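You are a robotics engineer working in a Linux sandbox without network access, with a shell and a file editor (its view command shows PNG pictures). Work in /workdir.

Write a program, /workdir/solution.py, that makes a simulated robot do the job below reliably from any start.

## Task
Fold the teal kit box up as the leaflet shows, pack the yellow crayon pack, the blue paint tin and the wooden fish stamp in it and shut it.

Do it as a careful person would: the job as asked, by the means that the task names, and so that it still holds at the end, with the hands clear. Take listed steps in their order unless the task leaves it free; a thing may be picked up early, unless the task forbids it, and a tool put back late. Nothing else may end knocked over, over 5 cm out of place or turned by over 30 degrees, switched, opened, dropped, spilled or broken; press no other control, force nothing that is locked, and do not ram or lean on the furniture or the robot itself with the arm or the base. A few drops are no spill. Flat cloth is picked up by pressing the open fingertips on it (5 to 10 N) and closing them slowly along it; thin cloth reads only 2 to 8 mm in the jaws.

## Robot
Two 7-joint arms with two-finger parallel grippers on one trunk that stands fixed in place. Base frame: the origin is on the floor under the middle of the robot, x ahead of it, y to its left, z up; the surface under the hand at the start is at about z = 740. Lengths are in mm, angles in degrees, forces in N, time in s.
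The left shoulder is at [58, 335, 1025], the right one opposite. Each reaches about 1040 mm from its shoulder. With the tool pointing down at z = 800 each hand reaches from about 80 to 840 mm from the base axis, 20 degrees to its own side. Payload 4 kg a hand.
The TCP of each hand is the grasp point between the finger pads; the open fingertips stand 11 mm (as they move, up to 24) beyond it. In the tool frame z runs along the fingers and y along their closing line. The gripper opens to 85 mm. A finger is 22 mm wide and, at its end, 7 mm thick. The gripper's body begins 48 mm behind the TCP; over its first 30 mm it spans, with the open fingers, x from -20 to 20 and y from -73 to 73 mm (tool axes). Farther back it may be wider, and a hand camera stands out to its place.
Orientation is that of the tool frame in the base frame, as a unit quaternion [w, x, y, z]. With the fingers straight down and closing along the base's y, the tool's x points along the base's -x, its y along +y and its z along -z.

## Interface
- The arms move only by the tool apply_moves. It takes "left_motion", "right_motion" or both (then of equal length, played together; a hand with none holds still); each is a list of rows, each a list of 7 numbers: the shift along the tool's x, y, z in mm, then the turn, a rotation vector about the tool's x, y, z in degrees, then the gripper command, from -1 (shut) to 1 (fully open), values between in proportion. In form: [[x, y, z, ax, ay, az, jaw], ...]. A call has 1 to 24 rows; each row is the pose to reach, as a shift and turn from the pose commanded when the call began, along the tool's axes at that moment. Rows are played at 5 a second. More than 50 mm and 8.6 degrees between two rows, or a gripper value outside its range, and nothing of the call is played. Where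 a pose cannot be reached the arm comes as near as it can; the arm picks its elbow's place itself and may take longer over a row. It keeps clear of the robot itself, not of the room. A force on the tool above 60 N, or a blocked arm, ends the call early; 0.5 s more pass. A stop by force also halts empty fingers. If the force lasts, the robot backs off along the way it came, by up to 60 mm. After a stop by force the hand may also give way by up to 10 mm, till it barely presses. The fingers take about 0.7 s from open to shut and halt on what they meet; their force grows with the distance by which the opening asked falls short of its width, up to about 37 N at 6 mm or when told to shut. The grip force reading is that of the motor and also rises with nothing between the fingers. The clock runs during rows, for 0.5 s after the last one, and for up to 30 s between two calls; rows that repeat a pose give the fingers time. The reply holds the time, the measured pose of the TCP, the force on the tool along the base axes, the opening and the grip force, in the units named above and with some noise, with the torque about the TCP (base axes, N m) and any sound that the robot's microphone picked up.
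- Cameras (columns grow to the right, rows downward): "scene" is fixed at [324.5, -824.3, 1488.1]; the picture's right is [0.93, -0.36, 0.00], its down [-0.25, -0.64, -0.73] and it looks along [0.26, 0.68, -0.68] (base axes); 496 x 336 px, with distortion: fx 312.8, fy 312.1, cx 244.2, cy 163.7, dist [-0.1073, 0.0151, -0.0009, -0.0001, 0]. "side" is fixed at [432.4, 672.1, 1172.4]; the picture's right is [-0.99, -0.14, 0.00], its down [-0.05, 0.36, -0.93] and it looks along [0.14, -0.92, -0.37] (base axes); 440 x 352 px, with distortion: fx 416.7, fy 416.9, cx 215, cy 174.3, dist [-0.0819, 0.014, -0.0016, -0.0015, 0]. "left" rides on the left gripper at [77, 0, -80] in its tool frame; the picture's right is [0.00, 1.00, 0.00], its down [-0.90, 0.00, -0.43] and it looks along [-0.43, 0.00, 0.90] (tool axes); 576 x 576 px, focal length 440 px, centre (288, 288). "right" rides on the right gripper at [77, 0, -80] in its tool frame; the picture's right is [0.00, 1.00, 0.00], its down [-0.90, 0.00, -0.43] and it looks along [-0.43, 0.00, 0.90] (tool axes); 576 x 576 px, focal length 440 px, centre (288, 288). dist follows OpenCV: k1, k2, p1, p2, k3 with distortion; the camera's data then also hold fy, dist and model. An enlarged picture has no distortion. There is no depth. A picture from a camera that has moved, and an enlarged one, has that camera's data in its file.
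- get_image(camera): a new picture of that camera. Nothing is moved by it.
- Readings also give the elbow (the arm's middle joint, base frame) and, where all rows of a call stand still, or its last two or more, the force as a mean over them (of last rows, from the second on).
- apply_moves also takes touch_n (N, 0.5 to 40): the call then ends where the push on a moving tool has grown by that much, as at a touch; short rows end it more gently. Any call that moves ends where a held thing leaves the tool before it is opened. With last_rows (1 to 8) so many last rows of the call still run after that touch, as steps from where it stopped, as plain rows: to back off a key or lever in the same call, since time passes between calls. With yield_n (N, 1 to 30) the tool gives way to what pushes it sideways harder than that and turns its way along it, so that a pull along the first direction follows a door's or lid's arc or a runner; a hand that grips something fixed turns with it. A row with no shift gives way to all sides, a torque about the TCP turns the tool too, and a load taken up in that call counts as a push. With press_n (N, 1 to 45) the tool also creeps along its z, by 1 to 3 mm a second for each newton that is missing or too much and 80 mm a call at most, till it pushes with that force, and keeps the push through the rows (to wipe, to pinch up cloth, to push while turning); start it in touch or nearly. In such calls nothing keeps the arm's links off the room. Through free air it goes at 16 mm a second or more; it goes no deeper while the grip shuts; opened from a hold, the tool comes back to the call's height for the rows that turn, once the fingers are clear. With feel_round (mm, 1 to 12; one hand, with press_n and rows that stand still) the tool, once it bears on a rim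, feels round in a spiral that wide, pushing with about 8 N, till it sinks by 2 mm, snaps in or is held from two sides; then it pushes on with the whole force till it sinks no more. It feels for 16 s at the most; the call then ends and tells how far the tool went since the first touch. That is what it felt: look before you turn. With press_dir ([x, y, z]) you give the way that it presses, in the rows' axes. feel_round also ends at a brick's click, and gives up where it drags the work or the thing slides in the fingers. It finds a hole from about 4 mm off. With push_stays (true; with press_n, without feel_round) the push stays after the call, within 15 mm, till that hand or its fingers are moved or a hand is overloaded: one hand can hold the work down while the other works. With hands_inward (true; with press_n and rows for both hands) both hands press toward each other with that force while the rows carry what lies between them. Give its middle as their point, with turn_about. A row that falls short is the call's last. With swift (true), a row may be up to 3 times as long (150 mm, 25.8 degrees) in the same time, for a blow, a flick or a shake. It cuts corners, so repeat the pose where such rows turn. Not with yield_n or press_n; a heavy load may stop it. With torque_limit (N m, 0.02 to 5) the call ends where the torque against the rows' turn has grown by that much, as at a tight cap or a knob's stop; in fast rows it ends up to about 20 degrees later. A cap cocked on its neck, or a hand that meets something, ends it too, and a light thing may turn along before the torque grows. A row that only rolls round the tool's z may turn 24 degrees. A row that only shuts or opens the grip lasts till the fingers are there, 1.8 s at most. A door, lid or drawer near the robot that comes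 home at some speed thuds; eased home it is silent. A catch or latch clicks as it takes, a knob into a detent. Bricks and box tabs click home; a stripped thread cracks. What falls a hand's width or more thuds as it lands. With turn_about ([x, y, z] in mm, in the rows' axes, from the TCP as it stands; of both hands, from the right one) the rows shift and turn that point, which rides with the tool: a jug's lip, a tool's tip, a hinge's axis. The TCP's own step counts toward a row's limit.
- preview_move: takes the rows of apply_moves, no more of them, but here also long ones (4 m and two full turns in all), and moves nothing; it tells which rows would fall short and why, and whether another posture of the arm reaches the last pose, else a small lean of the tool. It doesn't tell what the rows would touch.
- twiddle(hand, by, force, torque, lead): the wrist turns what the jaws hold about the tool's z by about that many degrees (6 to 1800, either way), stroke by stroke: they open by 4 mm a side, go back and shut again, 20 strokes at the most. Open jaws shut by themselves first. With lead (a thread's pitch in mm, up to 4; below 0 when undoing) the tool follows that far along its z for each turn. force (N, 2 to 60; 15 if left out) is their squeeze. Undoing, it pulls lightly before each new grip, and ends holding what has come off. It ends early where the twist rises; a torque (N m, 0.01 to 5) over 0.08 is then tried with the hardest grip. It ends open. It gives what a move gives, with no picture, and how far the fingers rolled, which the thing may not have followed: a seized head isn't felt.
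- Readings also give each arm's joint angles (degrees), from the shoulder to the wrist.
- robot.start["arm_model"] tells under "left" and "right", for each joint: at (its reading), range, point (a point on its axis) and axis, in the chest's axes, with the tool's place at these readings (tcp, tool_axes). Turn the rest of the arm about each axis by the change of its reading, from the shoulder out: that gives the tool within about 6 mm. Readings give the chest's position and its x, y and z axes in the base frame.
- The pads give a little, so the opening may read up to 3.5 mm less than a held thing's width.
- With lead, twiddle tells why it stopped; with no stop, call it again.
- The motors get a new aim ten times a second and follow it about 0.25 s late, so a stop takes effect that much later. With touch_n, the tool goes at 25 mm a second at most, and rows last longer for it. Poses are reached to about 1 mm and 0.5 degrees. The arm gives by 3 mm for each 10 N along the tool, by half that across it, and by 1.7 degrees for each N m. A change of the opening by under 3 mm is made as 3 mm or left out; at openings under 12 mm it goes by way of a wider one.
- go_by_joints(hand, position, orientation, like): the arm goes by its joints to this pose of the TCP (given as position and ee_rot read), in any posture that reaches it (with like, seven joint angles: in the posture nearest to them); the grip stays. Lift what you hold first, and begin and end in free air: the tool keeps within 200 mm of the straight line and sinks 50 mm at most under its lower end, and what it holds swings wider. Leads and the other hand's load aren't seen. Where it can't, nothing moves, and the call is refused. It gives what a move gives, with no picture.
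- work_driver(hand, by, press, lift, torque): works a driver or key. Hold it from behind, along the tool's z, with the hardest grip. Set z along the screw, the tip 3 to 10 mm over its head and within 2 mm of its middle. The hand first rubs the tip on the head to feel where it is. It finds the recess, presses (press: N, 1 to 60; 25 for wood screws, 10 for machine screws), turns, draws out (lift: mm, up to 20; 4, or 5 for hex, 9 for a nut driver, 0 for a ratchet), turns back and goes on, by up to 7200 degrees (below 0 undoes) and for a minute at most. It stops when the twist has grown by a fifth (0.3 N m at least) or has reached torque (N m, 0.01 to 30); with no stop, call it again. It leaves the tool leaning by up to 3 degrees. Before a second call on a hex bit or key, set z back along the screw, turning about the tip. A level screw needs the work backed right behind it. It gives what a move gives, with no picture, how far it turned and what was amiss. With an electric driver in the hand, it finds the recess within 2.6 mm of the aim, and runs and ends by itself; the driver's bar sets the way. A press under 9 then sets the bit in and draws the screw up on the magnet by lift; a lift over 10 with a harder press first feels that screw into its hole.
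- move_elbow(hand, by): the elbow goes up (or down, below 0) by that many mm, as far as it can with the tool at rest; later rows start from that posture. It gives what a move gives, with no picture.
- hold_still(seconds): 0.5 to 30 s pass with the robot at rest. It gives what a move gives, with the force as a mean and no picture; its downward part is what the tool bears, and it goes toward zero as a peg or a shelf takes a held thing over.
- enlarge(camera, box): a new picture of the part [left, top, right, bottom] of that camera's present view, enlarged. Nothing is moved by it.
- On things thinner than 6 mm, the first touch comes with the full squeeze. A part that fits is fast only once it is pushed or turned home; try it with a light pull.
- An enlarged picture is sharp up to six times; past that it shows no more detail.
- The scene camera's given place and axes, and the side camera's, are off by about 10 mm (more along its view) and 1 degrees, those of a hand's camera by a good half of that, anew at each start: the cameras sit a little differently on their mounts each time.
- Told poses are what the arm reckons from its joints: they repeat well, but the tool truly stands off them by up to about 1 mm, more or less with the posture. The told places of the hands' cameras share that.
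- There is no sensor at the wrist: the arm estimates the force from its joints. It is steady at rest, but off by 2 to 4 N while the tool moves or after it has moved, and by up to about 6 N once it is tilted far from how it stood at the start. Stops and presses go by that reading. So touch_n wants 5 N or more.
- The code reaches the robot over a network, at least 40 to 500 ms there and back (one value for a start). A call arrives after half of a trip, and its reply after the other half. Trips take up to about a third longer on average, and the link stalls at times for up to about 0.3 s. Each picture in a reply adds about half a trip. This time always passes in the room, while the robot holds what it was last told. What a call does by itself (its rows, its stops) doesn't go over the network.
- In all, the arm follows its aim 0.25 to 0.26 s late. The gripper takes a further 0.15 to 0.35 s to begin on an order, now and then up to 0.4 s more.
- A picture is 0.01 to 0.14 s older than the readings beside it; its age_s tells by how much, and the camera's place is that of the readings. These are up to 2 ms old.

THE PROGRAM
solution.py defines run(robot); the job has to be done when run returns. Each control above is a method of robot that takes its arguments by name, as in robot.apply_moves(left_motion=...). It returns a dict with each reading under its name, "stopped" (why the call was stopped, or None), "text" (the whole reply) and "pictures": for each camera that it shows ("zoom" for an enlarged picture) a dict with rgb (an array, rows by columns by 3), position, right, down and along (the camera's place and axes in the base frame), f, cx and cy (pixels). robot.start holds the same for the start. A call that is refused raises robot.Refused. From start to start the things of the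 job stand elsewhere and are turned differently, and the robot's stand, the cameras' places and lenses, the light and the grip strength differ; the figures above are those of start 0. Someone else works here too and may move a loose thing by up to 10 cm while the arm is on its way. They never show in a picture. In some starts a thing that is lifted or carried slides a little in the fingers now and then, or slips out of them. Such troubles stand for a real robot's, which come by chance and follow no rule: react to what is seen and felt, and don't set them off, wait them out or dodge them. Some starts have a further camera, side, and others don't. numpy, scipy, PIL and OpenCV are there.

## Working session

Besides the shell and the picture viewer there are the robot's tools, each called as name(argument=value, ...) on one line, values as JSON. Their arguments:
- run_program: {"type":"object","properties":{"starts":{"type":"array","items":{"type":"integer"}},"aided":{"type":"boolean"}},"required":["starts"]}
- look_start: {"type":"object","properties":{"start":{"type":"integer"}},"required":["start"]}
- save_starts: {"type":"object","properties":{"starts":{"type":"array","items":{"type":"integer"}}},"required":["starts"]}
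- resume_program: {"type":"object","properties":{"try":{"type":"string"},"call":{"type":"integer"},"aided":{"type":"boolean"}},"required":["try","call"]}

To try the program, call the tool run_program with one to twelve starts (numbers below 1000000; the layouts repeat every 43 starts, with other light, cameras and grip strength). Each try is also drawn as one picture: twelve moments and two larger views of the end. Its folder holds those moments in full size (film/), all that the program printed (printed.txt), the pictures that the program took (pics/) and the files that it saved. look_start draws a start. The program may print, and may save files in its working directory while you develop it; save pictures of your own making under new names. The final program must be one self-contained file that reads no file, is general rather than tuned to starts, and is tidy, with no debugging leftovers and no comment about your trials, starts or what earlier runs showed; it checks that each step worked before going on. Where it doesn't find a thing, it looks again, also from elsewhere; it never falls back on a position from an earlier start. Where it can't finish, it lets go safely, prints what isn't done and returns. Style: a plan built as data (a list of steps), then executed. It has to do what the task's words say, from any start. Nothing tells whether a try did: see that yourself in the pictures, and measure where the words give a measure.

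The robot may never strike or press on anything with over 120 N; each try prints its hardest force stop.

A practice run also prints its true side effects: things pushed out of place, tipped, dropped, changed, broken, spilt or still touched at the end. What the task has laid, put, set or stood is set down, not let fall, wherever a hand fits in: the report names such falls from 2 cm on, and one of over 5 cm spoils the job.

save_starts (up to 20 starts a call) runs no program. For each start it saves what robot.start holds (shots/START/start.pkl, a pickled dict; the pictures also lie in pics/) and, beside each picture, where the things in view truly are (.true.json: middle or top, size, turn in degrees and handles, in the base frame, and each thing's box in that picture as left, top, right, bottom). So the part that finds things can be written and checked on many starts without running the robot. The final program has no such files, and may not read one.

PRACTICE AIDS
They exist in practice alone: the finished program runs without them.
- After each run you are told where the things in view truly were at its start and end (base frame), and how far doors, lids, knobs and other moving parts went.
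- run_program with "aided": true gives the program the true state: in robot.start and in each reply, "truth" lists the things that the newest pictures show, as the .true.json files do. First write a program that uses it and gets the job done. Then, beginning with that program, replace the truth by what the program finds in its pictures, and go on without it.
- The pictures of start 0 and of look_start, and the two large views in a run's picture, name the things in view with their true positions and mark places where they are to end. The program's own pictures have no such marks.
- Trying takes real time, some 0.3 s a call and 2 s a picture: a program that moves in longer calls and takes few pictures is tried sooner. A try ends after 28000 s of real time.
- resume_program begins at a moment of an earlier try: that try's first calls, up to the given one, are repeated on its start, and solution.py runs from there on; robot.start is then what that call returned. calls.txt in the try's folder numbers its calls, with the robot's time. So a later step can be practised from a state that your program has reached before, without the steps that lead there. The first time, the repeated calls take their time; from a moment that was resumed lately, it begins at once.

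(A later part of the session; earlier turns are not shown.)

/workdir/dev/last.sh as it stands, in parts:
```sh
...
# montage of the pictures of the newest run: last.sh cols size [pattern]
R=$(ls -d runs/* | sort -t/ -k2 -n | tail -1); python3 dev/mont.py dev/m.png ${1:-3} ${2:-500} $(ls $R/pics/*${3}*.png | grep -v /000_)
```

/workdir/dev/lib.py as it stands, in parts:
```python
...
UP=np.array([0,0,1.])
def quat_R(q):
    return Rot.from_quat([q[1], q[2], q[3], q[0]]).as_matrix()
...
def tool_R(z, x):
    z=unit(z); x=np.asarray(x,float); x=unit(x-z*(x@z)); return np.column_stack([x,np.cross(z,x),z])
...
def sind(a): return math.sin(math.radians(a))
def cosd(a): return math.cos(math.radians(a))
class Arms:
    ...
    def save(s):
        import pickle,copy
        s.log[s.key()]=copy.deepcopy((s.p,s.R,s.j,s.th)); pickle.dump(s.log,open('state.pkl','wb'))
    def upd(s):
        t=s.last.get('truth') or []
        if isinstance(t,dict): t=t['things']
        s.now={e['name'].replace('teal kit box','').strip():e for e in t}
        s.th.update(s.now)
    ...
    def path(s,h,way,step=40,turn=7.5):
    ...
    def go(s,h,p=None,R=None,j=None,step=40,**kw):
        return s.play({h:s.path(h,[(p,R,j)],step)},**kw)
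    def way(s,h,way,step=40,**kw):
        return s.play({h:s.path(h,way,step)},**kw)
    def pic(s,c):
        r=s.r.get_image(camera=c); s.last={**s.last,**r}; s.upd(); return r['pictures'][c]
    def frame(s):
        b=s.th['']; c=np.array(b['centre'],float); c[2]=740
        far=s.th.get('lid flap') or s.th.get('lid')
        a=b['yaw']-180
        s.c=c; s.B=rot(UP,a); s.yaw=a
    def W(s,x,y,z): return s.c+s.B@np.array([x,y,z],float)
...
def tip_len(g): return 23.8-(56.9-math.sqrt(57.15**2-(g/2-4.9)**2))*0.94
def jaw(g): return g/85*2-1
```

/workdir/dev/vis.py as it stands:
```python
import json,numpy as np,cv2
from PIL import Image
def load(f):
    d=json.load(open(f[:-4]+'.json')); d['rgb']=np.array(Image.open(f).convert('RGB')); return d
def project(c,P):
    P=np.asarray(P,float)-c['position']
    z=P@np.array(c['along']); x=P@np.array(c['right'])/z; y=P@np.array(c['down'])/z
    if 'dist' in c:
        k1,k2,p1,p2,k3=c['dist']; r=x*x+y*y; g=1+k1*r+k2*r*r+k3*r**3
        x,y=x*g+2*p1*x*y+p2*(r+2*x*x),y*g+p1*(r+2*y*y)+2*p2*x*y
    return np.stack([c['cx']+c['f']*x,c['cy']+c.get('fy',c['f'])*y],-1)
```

resume_program(try="017_start11", call=2, aided=true)

```text
start 11: the program ran to its end; ended at 82 s after 49 calls; force stops 0; side effects: kitbox is still touched; picture: runs/018_start11/film.png
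truly, at the start (base frame, mm): teal kit box middle [579.0, -87.0, 741.0], turned -179.0 degrees; yellow crayon pack middle [670.0, 222.0, 757.0], turned -84.0 degrees; teal kit box inside top [579.0, -88.0, 743.0], turned -179.0 degrees; blue paint tin middle [585.0, 213.0, 757.0], turned -84.0 degrees; wooden fish stamp middle [503.0, 204.0, 758.0], turned -84.0 degrees; teal kit box right side middle [461.0, -88.0, 741.0], turned to 0.0 degrees (shut 90.0, open 0.0); teal kit box right back ear middle [463.0, -211.0, 741.0], turned to 0.0 degrees (shut 90.0, open 0.0); goods board middle [585.0, 213.0, 744.0], turned -84.0 degrees; teal kit box back wall middle [581.0, -210.0, 741.0], turned to -0.0 degrees (shut 90.0, open 0.0); teal kit box right front ear middle [460.0, 35.0, 741.0], turned to -0.0 degrees (shut 90.0, open 0.0); teal kit box inner wall middle [577.0, 96.0, 741.0], turned to -0.0 degrees (shut 90.0, open 0.0); teal kit box right lid wing middle [474.0, -333.0, 741.0], turned to 0.0 degrees (shut 90.0, open 0.0); teal kit box wall top middle [577.0, 67.0, 741.0], turned to -0.0 degrees (shut 90.0, open 0.0); teal kit box front wall middle [578.0, 37.0, 741.0], turned to -0.0 degrees (shut 90.0, open 0.0); teal kit box lid middle [582.0, -328.0, 741.0], turned to 0.0 degrees (shut 90.0, open 0.0); teal kit box left side middle [697.0, -85.0, 741.0], turned to 0.0 degrees (shut 90.0, open 0.0)
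truly, at the end (base frame, mm): teal kit box middle [611.0, -91.0, 741.0], turned -179.0 degrees; yellow crayon pack middle [670.0, 222.0, 757.0], turned -84.0 degrees; teal kit box inside top [611.0, -93.0, 743.0], turned -179.0 degrees; blue paint tin middle [585.0, 213.0, 757.0], turned -84.0 degrees; wooden fish stamp middle [503.0, 204.0, 758.0], turned -84.0 degrees; teal kit box right side middle [494.0, -94.0, 748.0], turned to 13.8 degrees (shut 90.0, open 0.0); teal kit box left side middle [729.0, -88.0, 742.0], turned to 0.3 degrees (shut 90.0, open 0.0); teal kit box front wall middle [608.0, 32.0, 742.0], turned to 0.2 degrees (shut 90.0, open 0.0); teal kit box right back ear middle [497.0, -217.0, 748.0], turned to 0.2 degrees (shut 90.0, open 0.0); teal kit box right front ear middle [491.0, 28.0, 748.0], turned to 0.0 degrees (shut 90.0, open 0.0); teal kit box back wall middle [614.0, -214.0, 741.0], turned to 0.0 degrees (shut 90.0, open 0.0); teal kit box wall top middle [607.0, 62.0, 742.0], turned to -0.0 degrees (shut 90.0, open 0.0); teal kit box left front ear middle [726.0, 34.0, 742.0], turned to 0.3 degrees (shut 90.0, open 0.0); teal kit box left back ear middle [732.0, -211.0, 742.0], turned to 0.4 degrees (shut 90.0, open 0.0); teal kit box inner wall middle [607.0, 91.0, 742.0], turned to -0.0 degrees (shut 90.0, open 0.0); teal kit box right lid wing middle [509.0, -339.0, 742.0], turned to -0.0 degrees (shut 90.0, open 0.0)
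truly, parts that move: teal kit box right side turns from 90 (shut) to 0 (open) degrees: 0 at the start, 0 to 35 on the way, 13.8 at the end; teal kit box right back ear turns from 90 (shut) to 0 (open) degrees: 0 at the start, 0 to 0.2 on the way, 0.2 at the end; teal kit box back wall turns from 90 (shut) to 0 (open) degrees: -0 at the start, -0 to 0.2 on the way, 0 at the end; teal kit box right front ear turns from 90 (shut) to 0 (open) degrees: -0 at the start, -0 to 0.1 on the way, 0 at the end; teal kit box inner wall turns from 90 (shut) to 0 (open) degrees: -0 at the start, -0 to -0 on the way, -0 at the end; teal kit box right lid wing turns from 90 (shut) to 0 (open) degrees: 0 at the start, 0 to 0 on the way, -0 at the end; teal kit box wall top turns from 90 (shut) to 0 (open) degrees: -0 at the start, -0 to -0 on the way, -0 at the end; teal kit box front wall turns from 90 (shut) to 0 (open) degrees: -0 at the start, -0 to 0.2 on the way, 0.2 at the end
restored /workdir/runs/017_start11/state.pkl
pad 14 z0 1.1 [-133.9    0.4    1.4] [-14.3  -2.5   0.7] 33.1
    0.7/0.2(-13,-2.3) 2.6/0.1(-13,-3.3) 3.9/0.2(-14,-4.0) 6.0/0.2(-13,-3.2) 8.0/0.2(-12,-3.1) 10.0/0.4(-12,-3.2) 12.0/0.5(-11,-4.5) 14.8/0.3(-12,-2.0) 16.1/0.1(-11,-2.6) 18.9/0.3(-11,-3.2) 22.0/0.3(-10,-3.0) 5.1/19.0(-0,0.4) 5.1/20.7(-1,-1.3) 5.1/23.1(-0,-0.3) 5.1/24.6(0,-0.5) 5.1/27.2(-0,-1.7) 5.1/29.6(-1,-0.5)
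  TEXT ['right hand out of reach, approached as far as the arm can: row 3 (row 3: joint 7 at its end (1 is at the shoulder); short by 24.0 mm and 4.0 degrees)']
  SHORT right [-3.8 -0.6 45.9]
  TEXT ['right hand out of reach, approached as far as the arm can: row 3 (row 3: joint 7 at its end (1 is at the shoulder); short by 3.0 mm and 1.0 degrees)']
  SHORT right [-5.9 -0.9  2.6]
  TEXT ['right hand out of reach, approached as far as the arm can: row 4 (row 4: joint 7 at its end (1 is at the shoulder); short by 3.0 mm and 1.0 degrees)']
  SHORT right [-8.2 -1.9  2.7]
  TEXT ['right hand out of reach, approached as far as the arm can: row 4 (row 4: joint 7 at its end (1 is at the shoulder); short by 3.0 mm and 1.0 degrees)']
  SHORT right [-13.7  -2.4   2.4]
pad 14 z0 0.1 [-142.9    1.7    0.4] [-14.7   2.7  12.8] 85.6
  TEXT ['right hand out of reach, approached as far as the arm can: row 8 (row 8: joint 7 at its end (1 is at the shoulder); short by 3.0 mm and 1.0 degrees)']
  SHORT right [-10.8  -3.    0. ]
  TEXT ['right hand out of reach, approached as far as the arm can: row 9 (row 9: joint 7 at its end (1 is at the shoulder); short by 3.0 mm and 1.0 degrees)']
  SHORT right [-5.5 -4.5 -1.6]
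    5.1/-4.6(-23,12.1) 5.2/-4.6(-23,10.5) 5.3/-4.4(-19,4.8) 5.5/-4.5(-16,1.0) 6.2/-4.8(-18,0.0) 9.5/-4.5(-19,0.8) 10.8/-4.7(-13,1.6) 12.7/-4.7(-14,0.8) 14.6/-4.7(-13,0.5) 17.7/-5.0(-16,2.2) 19.5/-5.0(-15,2.4) 22.8/-4.9(-16,0.7) 24.1/-4.8(-15,0.9) 26.9/-4.8(-14,2.4) 29.4/-5.1(-15,3.1) 32.3/-5.1(-15,2.5) 35.0/-4.9(-14,4.1)
 t 82.0 l p[41.  11.3 25.5] e[12.2 -1.4 19.5] F[ 8.7  2.6 19.1] r p[-90.4 -14.1  40.1] e[ 11.9 -14.4  -7. ] F[ 3.  -0.8 -2.3] {'right side': 13.8} [611.0, -91.0, 741.0] -179.0
```

```bash
cd /workdir; cat > dev/e1.py <<'E'
def run(robot):
    A=Arms(robot); A.frame(); W=A.W; B=A.B
    A.go('right',A.p['right']-B[:,0]*20+UP*50)
    A.go('left',W(40,10,50)); A.go('left',W(40,10,6),step=6); A.frame()
    g=0; RR=B@tool_R([sind(35),0,-cosd(35)],[-1,0,0])
    g=60; RR=B@tool_R([sind(30),0,-cosd(30)],[0,1,0])
    s=-1 if (RR[:,1]@B[:,0])>0 else 1
    loc=np.array([0,s*g/2,tip_len(g)]); off=RR@loc
    T=lambda x,z: W(x,-40,z)-off
    A.way('right',[(T(-170,70),B@tool_R([sind(30),0,-cosd(30)],[-1,0,0])),(T(-170,70),RR,jaw(g)),(T(-152,5),)]); f0=B.T@A.last['right_force']
    def rep(tag): print(tag,A.last['t'],A.th['right side']['now'],B.T@(A.last['right_position']+quat_R(A.last['right_ee_rot'])@loc-A.c),B.T@A.last['right_force']-f0,A.th['']['centre'])
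    def at(a,r=35): return T(-91.5-r*cosd(a)-1.5*sind(a),1.5+r*sind(a)-1.5*cosd(a))
    A.way('right',[(T(-135,6),),(T(-125,15),)],step=5); rep('in')
    for a in (45,60,75,90):
        A.way('right',[(at(a),),(None,),(None,)],step=5); rep(a)
    A.go('right',at(55),step=5); rep('rel')
    A.last=robot.hold_still(seconds=5); A.upd(); rep('wait')
    A.go('right',at(90),step=5); rep(90)
    for i in range(3):
        A.last=robot.hold_still(seconds=5); A.upd(); rep('hold')
    A.go('right',at(55),step=5); rep('rel')
    for k in range(2):
        A.go('right',at(90),step=8); rep(90)
        A.go('right',at(55),step=8); rep('rel')
    for a in (105,115,125):
        A.way('right',[(at(90),),(at(a),),(None,),(None,)],step=5); rep(a)
        A.way('right',[(at(90),),(at(60),)],step=5); rep('rel')
    A.last=robot.hold_still(seconds=10); A.upd(); rep('wait')
E
cat dev/lib.py dev/e1.py > solution.py
```

```text
(no output)
```

resume_program(try="018_start11", call=51, aided=true)

```text
start 11: the program ran to its end; ended at 163 s after 28 calls; force stops 0; side effects: kitbox is still touched; picture: runs/019_start11/film.png
truly, at the start (base frame, mm): teal kit box middle [579.0, -87.0, 741.0], turned -179.0 degrees; yellow crayon pack middle [670.0, 222.0, 757.0], turned -84.0 degrees; teal kit box inside top [579.0, -88.0, 743.0], turned -179.0 degrees; blue paint tin middle [585.0, 213.0, 757.0], turned -84.0 degrees; wooden fish stamp middle [503.0, 204.0, 758.0], turned -84.0 degrees; teal kit box right side middle [461.0, -88.0, 741.0], turned to 0.0 degrees (shut 90.0, open 0.0); teal kit box right back ear middle [463.0, -211.0, 741.0], turned to 0.0 degrees (shut 90.0, open 0.0); goods board middle [585.0, 213.0, 744.0], turned -84.0 degrees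; teal kit box back wall middle [581.0, -210.0, 741.0], turned to -0.0 degrees (shut 90.0, open 0.0); teal kit box right front ear middle [460.0, 35.0, 741.0], turned to -0.0 degrees (shut 90.0, open 0.0); teal kit box inner wall middle [577.0, 96.0, 741.0], turned to -0.0 degrees (shut 90.0, open 0.0); teal kit box right lid wing middle [474.0, -333.0, 741.0], turned to 0.0 degrees (shut 90.0, open 0.0); teal kit box wall top middle [577.0, 67.0, 741.0], turned to -0.0 degrees (shut 90.0, open 0.0); teal kit box front wall middle [578.0, 37.0, 741.0], turned to -0.0 degrees (shut 90.0, open 0.0); teal kit box lid middle [582.0, -328.0, 741.0], turned to 0.0 degrees (shut 90.0, open 0.0); teal kit box left side middle [697.0, -85.0, 741.0], turned to 0.0 degrees (shut 90.0, open 0.0)
truly, at the end (base frame, mm): teal kit box middle [620.0, -97.0, 741.0], turned -176.0 degrees; yellow crayon pack middle [670.0, 222.0, 757.0], turned -84.0 degrees; teal kit box inside top [620.0, -98.0, 743.0], turned -176.0 degrees; blue paint tin middle [585.0, 213.0, 757.0], turned -84.0 degrees; wooden fish stamp middle [503.0, 204.0, 758.0], turned -84.0 degrees; teal kit box right side middle [517.0, -103.0, 766.0], turned to 64.6 degrees (shut 90.0, open 0.0); teal kit box left side middle [737.0, -89.0, 742.0], turned to 0.3 degrees (shut 90.0, open 0.0); teal kit box right back ear middle [525.0, -226.0, 765.0], turned to 0.1 degrees (shut 90.0, open 0.0); teal kit box front wall middle [612.0, 26.0, 742.0], turned to 0.1 degrees (shut 90.0, open 0.0); teal kit box back wall middle [628.0, -220.0, 741.0], turned to 0.1 degrees (shut 90.0, open 0.0); teal kit box left front ear middle [729.0, 33.0, 742.0], turned to 0.3 degrees (shut 90.0, open 0.0); teal kit box wall top middle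 [610.0, 56.0, 742.0], turned to -0.0 degrees (shut 90.0, open 0.0); teal kit box left back ear middle [745.0, -211.0, 742.0], turned to 0.3 degrees (shut 90.0, open 0.0); teal kit box right front ear middle [509.0, 19.0, 765.0], turned to 0.0 degrees (shut 90.0, open 0.0); teal kit box inner wall middle [608.0, 85.0, 742.0], turned to -0.0 degrees (shut 90.0, open 0.0); teal kit box right lid wing middle [528.0, -348.0, 742.0], turned to -0.0 degrees (shut 90.0, open 0.0)
truly, parts that move: teal kit box right side turns from 90 (shut) to 0 (open) degrees: 0 at the start, 0 to 123.1 on the way, 64.6 at the end; teal kit box right back ear turns from 90 (shut) to 0 (open) degrees: 0 at the start, 0 to 0.2 on the way, 0.1 at the end; teal kit box back wall turns from 90 (shut) to 0 (open) degrees: -0 at the start, -0 to 0.2 on the way, 0.1 at the end; teal kit box right front ear turns from 90 (shut) to 0 (open) degrees: -0 at the start, -0 to 0.1 on the way, 0 at the end; teal kit box inner wall turns from 90 (shut) to 0 (open) degrees: -0 at the start, -0 to -0 on the way, -0 at the end; teal kit box right lid wing turns from 90 (shut) to 0 (open) degrees: 0 at the start, 0 to 0 on the way, -0 at the end; teal kit box wall top turns from 90 (shut) to 0 (open) degrees: -0 at the start, -0 to -0 on the way, -0 at the end; teal kit box front wall turns from 90 (shut) to 0 (open) degrees: -0 at the start, -0 to 0.2 on the way, 0.1 at the end
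restored /workdir/runs/018_start11/state.pkl
in 96.1 30.1 [-119.5  -54.3    7.1] [-5.7 -1.  -7.1] [616.0, -94.0, 741.0]
45 97.9 44.8 [-111.6  -54.3   17.8] [-3.6 -0.7 -8.6] [617.0, -94.0, 741.0]
60 99.5 55.6 [-103.8  -54.5   23.9] [-2.1 -0.5 -8.5] [617.0, -94.0, 741.0]
75 101.0 64.8 [-97.7 -56.   26.6] [-4.4 -0.7 -9.2] [618.0, -95.0, 741.0]
90 102.7 83.9 [-88.3 -55.9  29.7] [-4.6  1.1 -8.1] [618.0, -95.0, 741.0]
rel 104.4 55.0 [-103.7  -55.4   22.8] [ 2.9 -0.8 -7.4] [618.0, -95.0, 741.0]
wait 110.2 54.9 [-103.7  -55.3   22.8] [ 2.8 -0.6 -7.7] [618.0, -95.0, 741.0]
90 112.0 83.5 [-88.3 -55.4  29.2] [-4.5  0.8 -8.9] [618.0, -95.0, 741.0]
hold 117.8 83.9 [-87.8 -55.8  29.3] [-3.9 -0.3 -9.6] [618.0, -96.0, 741.0]
hold 123.6 83.9 [-87.6 -56.   29. ] [-3.8 -0.5 -9.6] [619.0, -96.0, 741.0]
hold 129.4 83.9 [-87.5 -56.   29. ] [-3.7 -0.6 -9.6] [619.0, -96.0, 741.0]
rel 131.2 54.8 [-103.2  -54.6   23.5] [ 1.  -1.2 -7.3] [619.0, -96.0, 741.0]
90 132.6 82.2 [-88.1 -55.2  29. ] [ -3.8   2.  -10.6] [619.0, -96.0, 741.0]
rel 134.0 54.2 [-103.4  -54.8   23.3] [ 2.8 -0.1 -7.6] [619.0, -96.0, 741.0]
90 135.3 82.5 [-87.9 -55.1  29.2] [ -3.6   1.7 -11.6] [619.0, -96.0, 741.0]
rel 136.7 54.0 [-103.4  -55.2   22.8] [ 2.5 -1.5 -7.5] [619.0, -96.0, 741.0]
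105 139.3 98.8 [-79.  -55.   29.8] [-4.4  2.1 -8.7] [619.0, -96.0, 741.0]
rel 141.3 57.0 [-101.   -54.8   24.9] [ 1.8 -1.  -7.3] [619.0, -96.0, 741.0]
115 144.1 110.7 [-72.9 -55.3  29. ] [-4.5  3.  -6.4] [620.0, -97.0, 741.0]
rel 146.5 58.1 [-101.7  -55.    25.4] [ 2.4  0.2 -6.9] [620.0, -97.0, 741.0]
125 149.5 123.1 [-66.6 -56.2  27.2] [-4.9  1.1 -5.5] [620.0, -97.0, 741.0]
rel 152.1 64.6 [-101.3  -55.2   24.7] [ 1.7  1.2 -7.1] [620.0, -97.0, 741.0]
wait 162.9 64.6 [-101.1  -55.2   25. ] [ 1.8  1.2 -7.1] [620.0, -97.0, 741.0]
```

```bash
cd /workdir; cat > dev/e1.py <<'E'
def run(robot):
    A=Arms(robot); A.frame(); W=A.W; B=A.B
    A.go('right',A.p['right']-B[:,0]*40+UP*60)
    RR=B@tool_R([sind(25),0,-cosd(25)],[-1,0,0])
    loc=np.array([-11,0,23.8]); off=RR@loc
    T=lambda x,z: A.W(x,-20,z)-off
    A.way('right',[(T(-150,90),RR,-1),(T(-150,40),),(None,),(None,)]); f0=B.T@A.last['right_force']
    def rep(tag): print(tag,A.last['t'],A.th['right side']['now'],B.T@(A.last['right_position']+quat_R(A.last['right_ee_rot'])@loc-A.c),B.T@A.last['right_force']-f0,A.th['']['centre'])
    def at(a,r=40): return T(-91.5-r*cosd(a)-1.5*sind(a),1.5+r*sind(a)-1.5*cosd(a))
    def arc(a,b): return [(at(x),) for x in np.linspace(a,b,int(abs(b-a)/10)+2)]
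    rep('free')
    for a,hold in ((90,0),(120,0),(120,20),(140,0),(160,0),(175,0)):
        A.frame()
        A.way('right',[(T(-150,40),)]+arc(60,a)+[(None,),(None,)],step=8); rep(a)
        if hold: A.last=robot.hold_still(seconds=hold); A.upd(); rep('held')
        A.way('right',arc(a,60)+[(T(-150,40),),(None,),(None,)],step=10); rep('  rel')
    A.last=robot.hold_still(seconds=20); A.upd(); rep('wait')
    A.pic('left')
E
cat dev/lib.py dev/e1.py > solution.py; tail -1 runs/019_start11/calls.txt
```

```text
79 162.9 s hold_still
```

resume_program(try="019_start11", call=79, aided=true)

```text
start 11: the program ran to its end; ended at 258 s after 17 calls; force stops 0; side effects: kitbox is still touched; picture: runs/020_start11/film.png
truly, at the start (base frame, mm): teal kit box middle [579.0, -87.0, 741.0], turned -179.0 degrees; yellow crayon pack middle [670.0, 222.0, 757.0], turned -84.0 degrees; teal kit box inside top [579.0, -88.0, 743.0], turned -179.0 degrees; blue paint tin middle [585.0, 213.0, 757.0], turned -84.0 degrees; wooden fish stamp middle [503.0, 204.0, 758.0], turned -84.0 degrees; teal kit box right side middle [461.0, -88.0, 741.0], turned to 0.0 degrees (shut 90.0, open 0.0); teal kit box right back ear middle [463.0, -211.0, 741.0], turned to 0.0 degrees (shut 90.0, open 0.0); goods board middle [585.0, 213.0, 744.0], turned -84.0 degrees; teal kit box back wall middle [581.0, -210.0, 741.0], turned to -0.0 degrees (shut 90.0, open 0.0); teal kit box right front ear middle [460.0, 35.0, 741.0], turned to -0.0 degrees (shut 90.0, open 0.0); teal kit box inner wall middle [577.0, 96.0, 741.0], turned to -0.0 degrees (shut 90.0, open 0.0); teal kit box right lid wing middle [474.0, -333.0, 741.0], turned to 0.0 degrees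 (shut 90.0, open 0.0); teal kit box wall top middle [577.0, 67.0, 741.0], turned to -0.0 degrees (shut 90.0, open 0.0); teal kit box front wall middle [578.0, 37.0, 741.0], turned to -0.0 degrees (shut 90.0, open 0.0); teal kit box lid middle [582.0, -328.0, 741.0], turned to 0.0 degrees (shut 90.0, open 0.0); teal kit box left side middle [697.0, -85.0, 741.0], turned to 0.0 degrees (shut 90.0, open 0.0)
truly, at the end (base frame, mm): teal kit box middle [619.0, -97.0, 741.0], turned -176.0 degrees; yellow crayon pack middle [670.0, 222.0, 757.0], turned -84.0 degrees; teal kit box inside top [619.0, -98.0, 743.0], turned -176.0 degrees; blue paint tin middle [585.0, 213.0, 757.0], turned -84.0 degrees; wooden fish stamp middle [503.0, 204.0, 758.0], turned -84.0 degrees; teal kit box left side middle [737.0, -89.0, 742.0], turned to 0.3 degrees (shut 90.0, open 0.0); teal kit box right side middle [527.0, -103.0, 768.0], turned to 87.8 degrees (shut 90.0, open 0.0); teal kit box right back ear middle [519.0, -221.0, 767.0], turned to -33.1 degrees (shut 90.0, open 0.0); teal kit box front wall middle [611.0, 26.0, 742.0], turned to 0.0 degrees (shut 90.0, open 0.0); teal kit box left front ear middle [729.0, 33.0, 742.0], turned to 0.2 degrees (shut 90.0, open 0.0); teal kit box back wall middle [627.0, -220.0, 742.0], turned to 0.1 degrees (shut 90.0, open 0.0); teal kit box wall top middle [609.0, 56.0, 742.0], turned to -0.0 degrees (shut 90.0, open 0.0); teal kit box right front ear middle [503.0, 14.0, 767.0], turned to -33.1 degrees (shut 90.0, open 0.0); teal kit box left back ear middle [745.0, -211.0, 742.0], turned to 0.3 degrees (shut 90.0, open 0.0); teal kit box inner wall middle [607.0, 86.0, 742.0], turned to -0.0 degrees (shut 90.0, open 0.0); teal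 kit box right lid wing middle [528.0, -348.0, 742.0], turned to -0.0 degrees (shut 90.0, open 0.0)
truly, parts that move: teal kit box right side turns from 90 (shut) to 0 (open) degrees: 0 at the start, 0 to 158.5 on the way, 87.8 at the end; teal kit box right back ear turns from 90 (shut) to 0 (open) degrees: 0 at the start, -68.4 to 0.2 on the way, -33.1 at the end; teal kit box back wall turns from 90 (shut) to 0 (open) degrees: -0 at the start, -0 to 0.1 on the way, 0.1 at the end; teal kit box right front ear turns from 90 (shut) to 0 (open) degrees: -0 at the start, -68.5 to -0 on the way, -33.1 at the end; teal kit box inner wall turns from 90 (shut) to 0 (open) degrees: -0 at the start, -0 to -0 on the way, -0 at the end; teal kit box right lid wing turns from 90 (shut) to 0 (open) degrees: 0 at the start, 0 to 0 on the way, -0 at the end; teal kit box wall top turns from 90 (shut) to 0 (open) degrees: -0 at the start, -0 to -0 on the way, -0 at the end; teal kit box front wall turns from 90 (shut) to 0 (open) degrees: -0 at the start, -0 to 0.2 on the way, 0 at the end
NOT RESTORED
free 168.3 64.6 [-150.6  -20.1   39.5] [0. 0. 0.] [619.0, -97.0, 741.0]
90 171.5 88.8 [-93.4 -20.5  41. ] [-0.8 -1.   0.9] [619.0, -97.0, 741.0]
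  rel 174.5 64.6 [-150.1  -20.3   39.8] [ 1.3 -0.9 -1.1] [619.0, -97.0, 741.0]
120 178.3 118.7 [-73.3 -20.2  36.9] [-2.2 -0.1  1.4] [619.0, -97.0, 741.0]
  rel 181.8 65.9 [-150.2  -20.2   40. ] [ 0.6 -1.   0.9] [619.0, -97.0, 741.0]
120 185.6 117.9 [-73.7 -20.   37.1] [-2.2  1.9  0.9] [619.0, -97.0, 741.0]
held 206.4 117.9 [-73.6 -20.   37.1] [-2.2  1.8  1. ] [619.0, -97.0, 741.0]
  rel 210.0 67.5 [-150.2  -20.4   40. ] [ 0.9  0.3 -1.7] [619.0, -97.0, 741.0]
140 214.2 136.1 [-63.4 -19.9  29.8] [-6.2 -1.9  3.1] [619.0, -97.0, 741.0]
  rel 218.2 73.9 [-150.8  -20.4   39.9] [1.4 0.2 0.6] [619.0, -97.0, 741.0]
160 222.8 147.9 [-57.8 -20.1  23.5] [-12.9  -3.6  14.8] [619.0, -97.0, 741.0]
  rel 227.2 81.4 [-149.7  -19.8   39.4] [ 1.7 -2.1  0.2] [619.0, -97.0, 741.0]
175 232.0 158.5 [-55.  -20.3  17.8] [-13.2  -5.1  25.7] [619.0, -97.0, 741.0]
  rel 236.6 87.8 [-150.   -20.3   40. ] [-0.3 -1.  -1.3] [619.0, -97.0, 741.0]
wait 257.4 87.8 [-149.9  -20.4   40. ] [-0.4 -1.  -1.4] [619.0, -97.0, 741.0]
```

```bash
cd /workdir; cat > dev/top.py <<'E'
import sys,glob; sys.path.insert(0,'dev')
from vis import *
S=0.42
xs=np.arange(1100,250,-1/S); ys=np.arange(550,-850,-1/S)
P=np.stack(np.broadcast_arrays(xs[:,None],ys[None,:],741.),-1)
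tiles=[]
for s in map(int,sys.argv[1:]):
    out=np.zeros(P.shape,np.uint8)
    for c in ('scene','left','right'):
        cam=load(f'shots/{s}/pics/000_{c}.png'); uv=project(cam,P).astype(np.float32)
        h,w=cam['rgb'].shape[:2]
        ok=(uv[...,0]>0)&(uv[...,0]<w)&(uv[...,1]>0)&(uv[...,1]<h)
        if c!='scene': ok&=~((uv[...,1]>385)&(abs(uv[...,0]-292)>145))
        im=cv2.remap(cam['rgb'],uv[...,0],uv[...,1],cv2.INTER_LINEAR)
        out[ok]=im[ok]
    for x in range(300,1100,100): cv2.line(out,(0,int((1100-x)*S)),(8,int((1100-x)*S)),(255,255,0)); cv2.putText(out,str(x),(10,int((1100-x)*S)+4),0,0.3,(255,255,0))
    cv2.line(out,(int(550*S),0),(int(550*S),20),(255,255,0))
    cv2.putText(out,str(s),(50,20),0,0.6,(255,0,0),2); tiles.append(out)
while len(tiles)%3: tiles.append(tiles[0]*0)
Image.fromarray(np.vstack([np.hstack(tiles[i:i+3]) for i in range(0,len(tiles),3)])).save('dev/m.png')
E
python3 dev/top.py 0 1 4 6 15 19 22 24 27 33 37 38
```

```text
(no output)
```

View /workdir/dev/m.png

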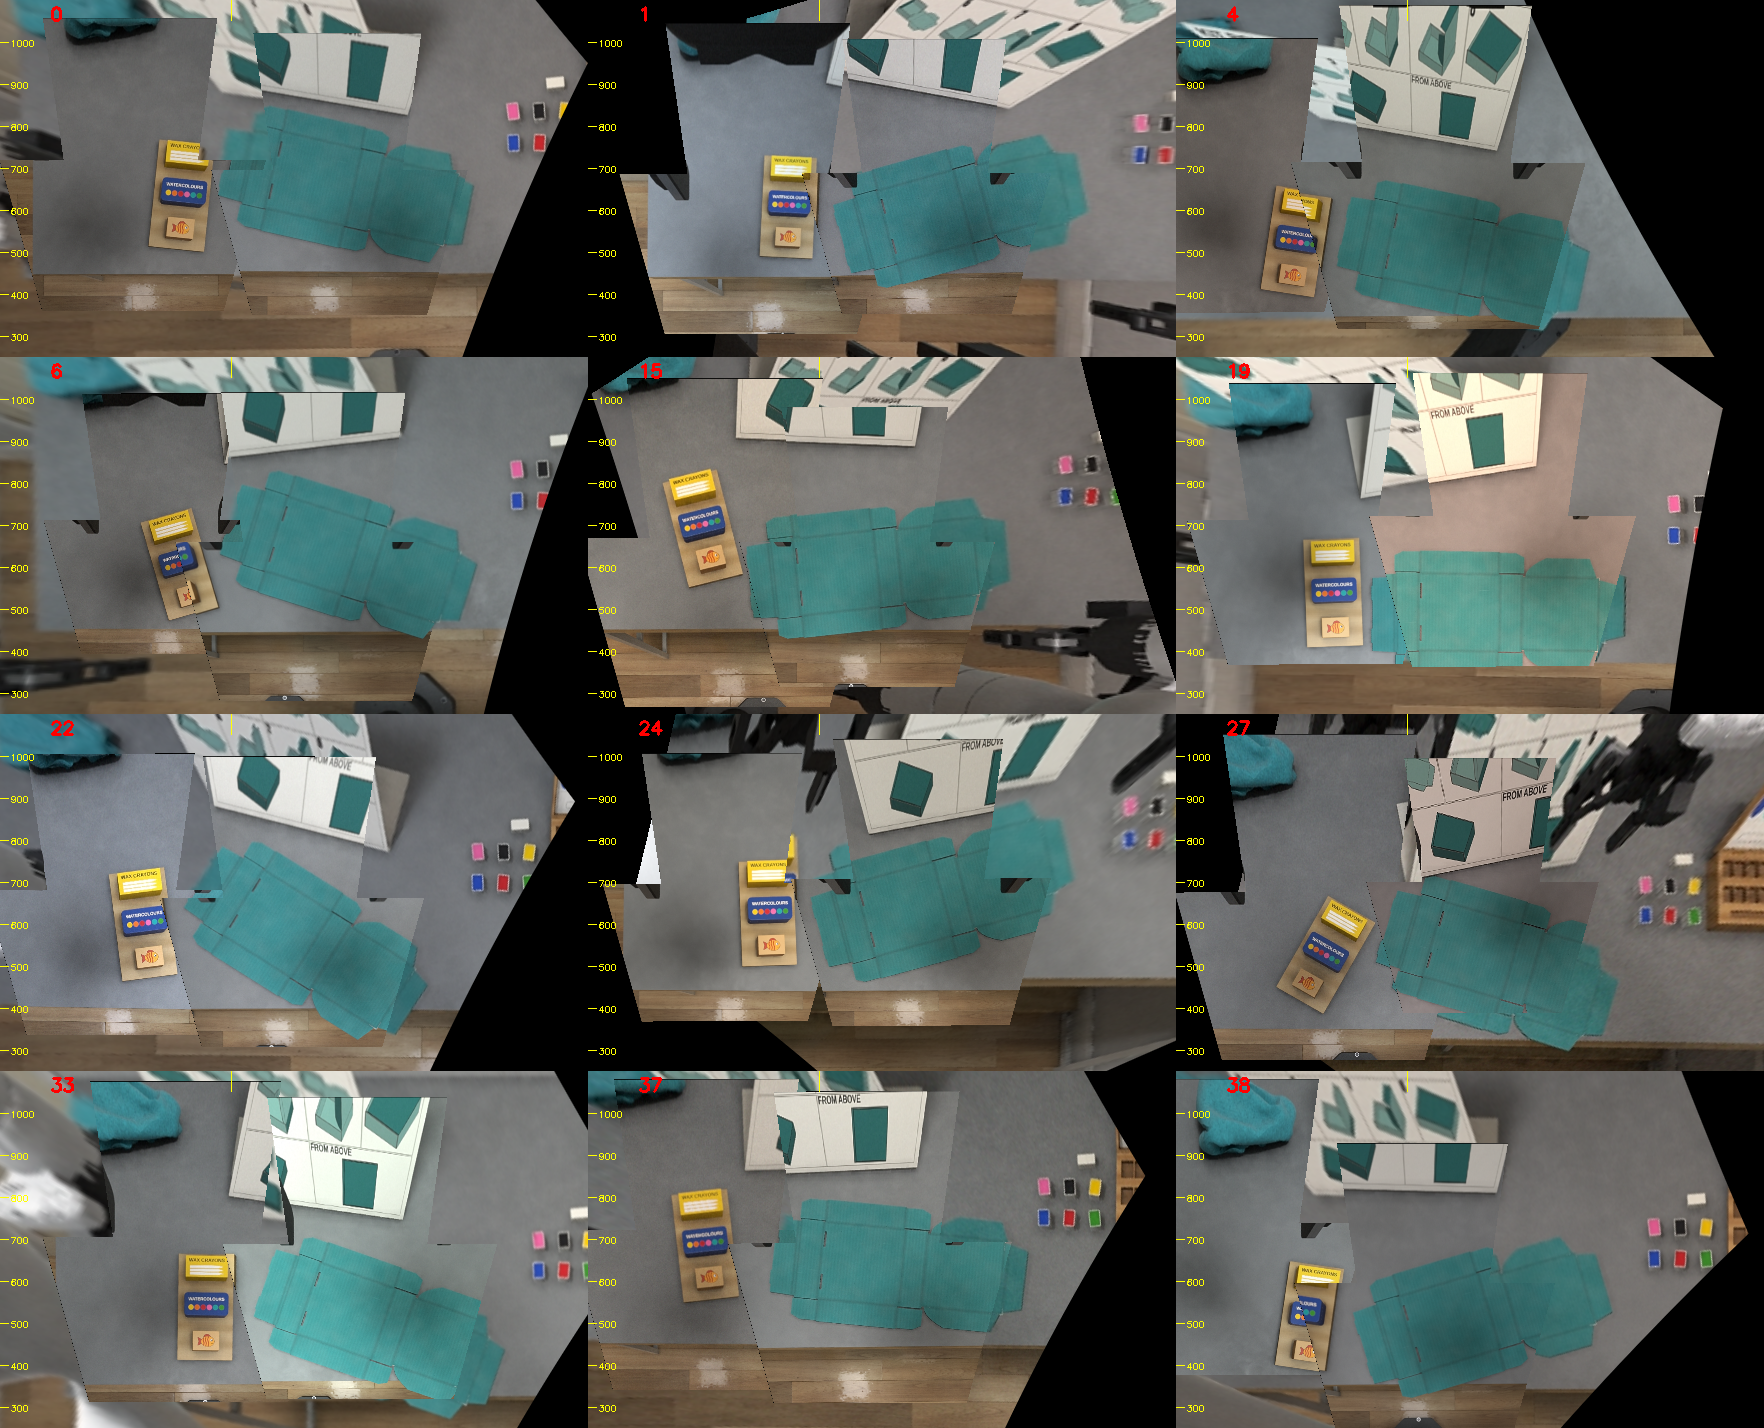

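```bash
cd /workdir; ls; ls dev runs; cat dev/lib.py
```

```text
dev
pics
runs
shots
solution.py
start0
dev:
__pycache__
e1.py
geo.py
last.sh
lib.py
m.png
m2.png
mont.py
r002.png
r007.png
rect.py
summ.py
top.py
vis.py

runs:
004_start0
005_start0
006_start0
007_start12
008_start12
009_start12
010_start12
011_start12
012_start11
013_start11
014_start11
015_start11
016_start11
017_start11
018_start11
019_start11
020_start11
import math
import numpy as np
import cv2
from scipy.spatial.transform import Rotation as Rot, Slerp
np.set_printoptions(suppress=True,precision=1,linewidth=200)
UP=np.array([0,0,1.])
def quat_R(q):
    return Rot.from_quat([q[1], q[2], q[3], q[0]]).as_matrix()
def unit(v):
    v=np.asarray(v,float); return v/np.linalg.norm(v)
def tool_R(z, x):
    z=unit(z); x=np.asarray(x,float); x=unit(x-z*(x@z)); return np.column_stack([x,np.cross(z,x),z])
def rot(axis,deg): return Rot.from_rotvec(unit(axis)*np.radians(deg)).as_matrix()
def sind(a): return math.sin(math.radians(a))
def cosd(a): return math.cos(math.radians(a))
class Arms:
    def __init__(s, robot):
        s.r=robot; s.last=robot.start; s.p={}; s.R={}; s.th={}
        for h in ('left','right'): s.sync(h)
        s.j={h:min(1,robot.start[h+'_finger_gap']/85*2-1) for h in ('left','right')}
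        s.log={}
        if robot.start['t']>0:
            import glob,pickle
            for f in sorted(glob.glob('/workdir/runs/*/state.pkl'))[::-1]:
                try: d=pickle.load(open(f,'rb'))
                except Exception: continue
                k=s.key()
                m=[q for q in d if len(q)==3 and abs(q[0]-k[0])<0.65 and np.abs(np.subtract(q[1:],k[1:])).max()<0.6]
                if m: s.p,s.R,s.j,s.th=d[min(m,key=lambda q:abs(q[0]-k[0]))]; print('restored',f); break
            else: print('NOT RESTORED')
        s.upd()
    def key(s): return (s.last['t'],tuple(s.last['left_position']),tuple(s.last['right_position']))
    def save(s):
        import pickle,copy
        s.log[s.key()]=copy.deepcopy((s.p,s.R,s.j,s.th)); pickle.dump(s.log,open('state.pkl','wb'))
    def upd(s):
        t=s.last.get('truth') or []
        if isinstance(t,dict): t=t['things']
        s.now={e['name'].replace('teal kit box','').strip():e for e in t}
        s.th.update(s.now)
    def sync(s,h):
        s.p[h]=np.array(s.last[h+'_position'],float); s.R[h]=quat_R(s.last[h+'_ee_rot'])
    def path(s,h,way,step=40,turn=7.5):
        out=[]; p,R,j=s.p[h],s.R[h],s.j[h]
        for w in way:
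            p2=p if w[0] is None else np.asarray(w[0],float); R2=R if len(w)<2 or w[1] is None else w[1]; j2=j if len(w)<3 or w[2] is None else w[2]
            rv=Rot.from_matrix(R.T@R2).as_rotvec()
            n=max(1,math.ceil(np.linalg.norm(p2-p)/step),math.ceil(np.degrees(np.linalg.norm(rv))/turn))
            for i in range(1,n+1):
                out.append((p+(p2-p)*i/n,R@Rot.from_rotvec(rv*i/n).as_matrix(),j2))
            p,R,j=p2,R2,j2
        return out
    def play(s,paths,**kw):
        n=max(len(v) for v in paths.values())
        paths={h:v+[v[-1]]*(n-len(v)) for h,v in paths.items()}
        for a in range(0,n,24):
            args={}
            for h,v in paths.items():
                args[h+'_motion']=[[*map(float,s.R[h].T@(p-s.p[h])),*map(float,Rot.from_matrix(s.R[h].T@R).as_rotvec(degrees=True)),float(j)] for p,R,j in v[a:a+24]]
            s.last=s.r.apply_moves(**args,**kw); s.upd()
            for h,v in paths.items():
                s.p[h],s.R[h],s.j[h]=v[a:a+24][-1]
            extra=[l for l in s.last['text'].split('\n') if not l.startswith(('t:','left_','right_','chest','left joints','right joints'))]
            if extra: print('  TEXT',extra)
            if s.last['stopped']:
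                for h in paths: s.sync(h)
                break
            for h in paths:
                if h+' hand out of reach' in s.last['text']: print('  SHORT',h,s.last[h+'_position']-s.p[h]); s.sync(h)
        s.save()
        return s.last
    def go(s,h,p=None,R=None,j=None,step=40,**kw):
        return s.play({h:s.path(h,[(p,R,j)],step)},**kw)
    def way(s,h,way,step=40,**kw):
        return s.play({h:s.path(h,way,step)},**kw)
    def pic(s,c):
        r=s.r.get_image(camera=c); s.last={**s.last,**r}; s.upd(); return r['pictures'][c]
    def frame(s):
        b=s.th['']; c=np.array(b['centre'],float); c[2]=740
        far=s.th.get('lid flap') or s.th.get('lid')
        a=b['yaw']-180
        s.c=c; s.B=rot(UP,a); s.yaw=a
    def W(s,x,y,z): return s.c+s.B@np.array([x,y,z],float)
    def rep(s,tag='',hands=('left','right')):
        l=s.last
        print(tag,'t',l['t'],*[f"{h[0]} p{s.B.T@(l[h+'_position']-s.c)} e{s.B.T@(np.array(l[h+'_position'])-s.p[h])} F{s.B.T@l[h+'_force']}" for h in hands],{k:v['now'] for k,v in s.now.items() if abs(v.get('now',0))>0.5},s.now.get('',{}).get('centre'),s.now.get('',{}).get('yaw'))
def tip_len(g): return 23.8-(56.9-math.sqrt(57.15**2-(g/2-4.9)**2))*0.94
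def jaw(g): return g/85*2-1
```

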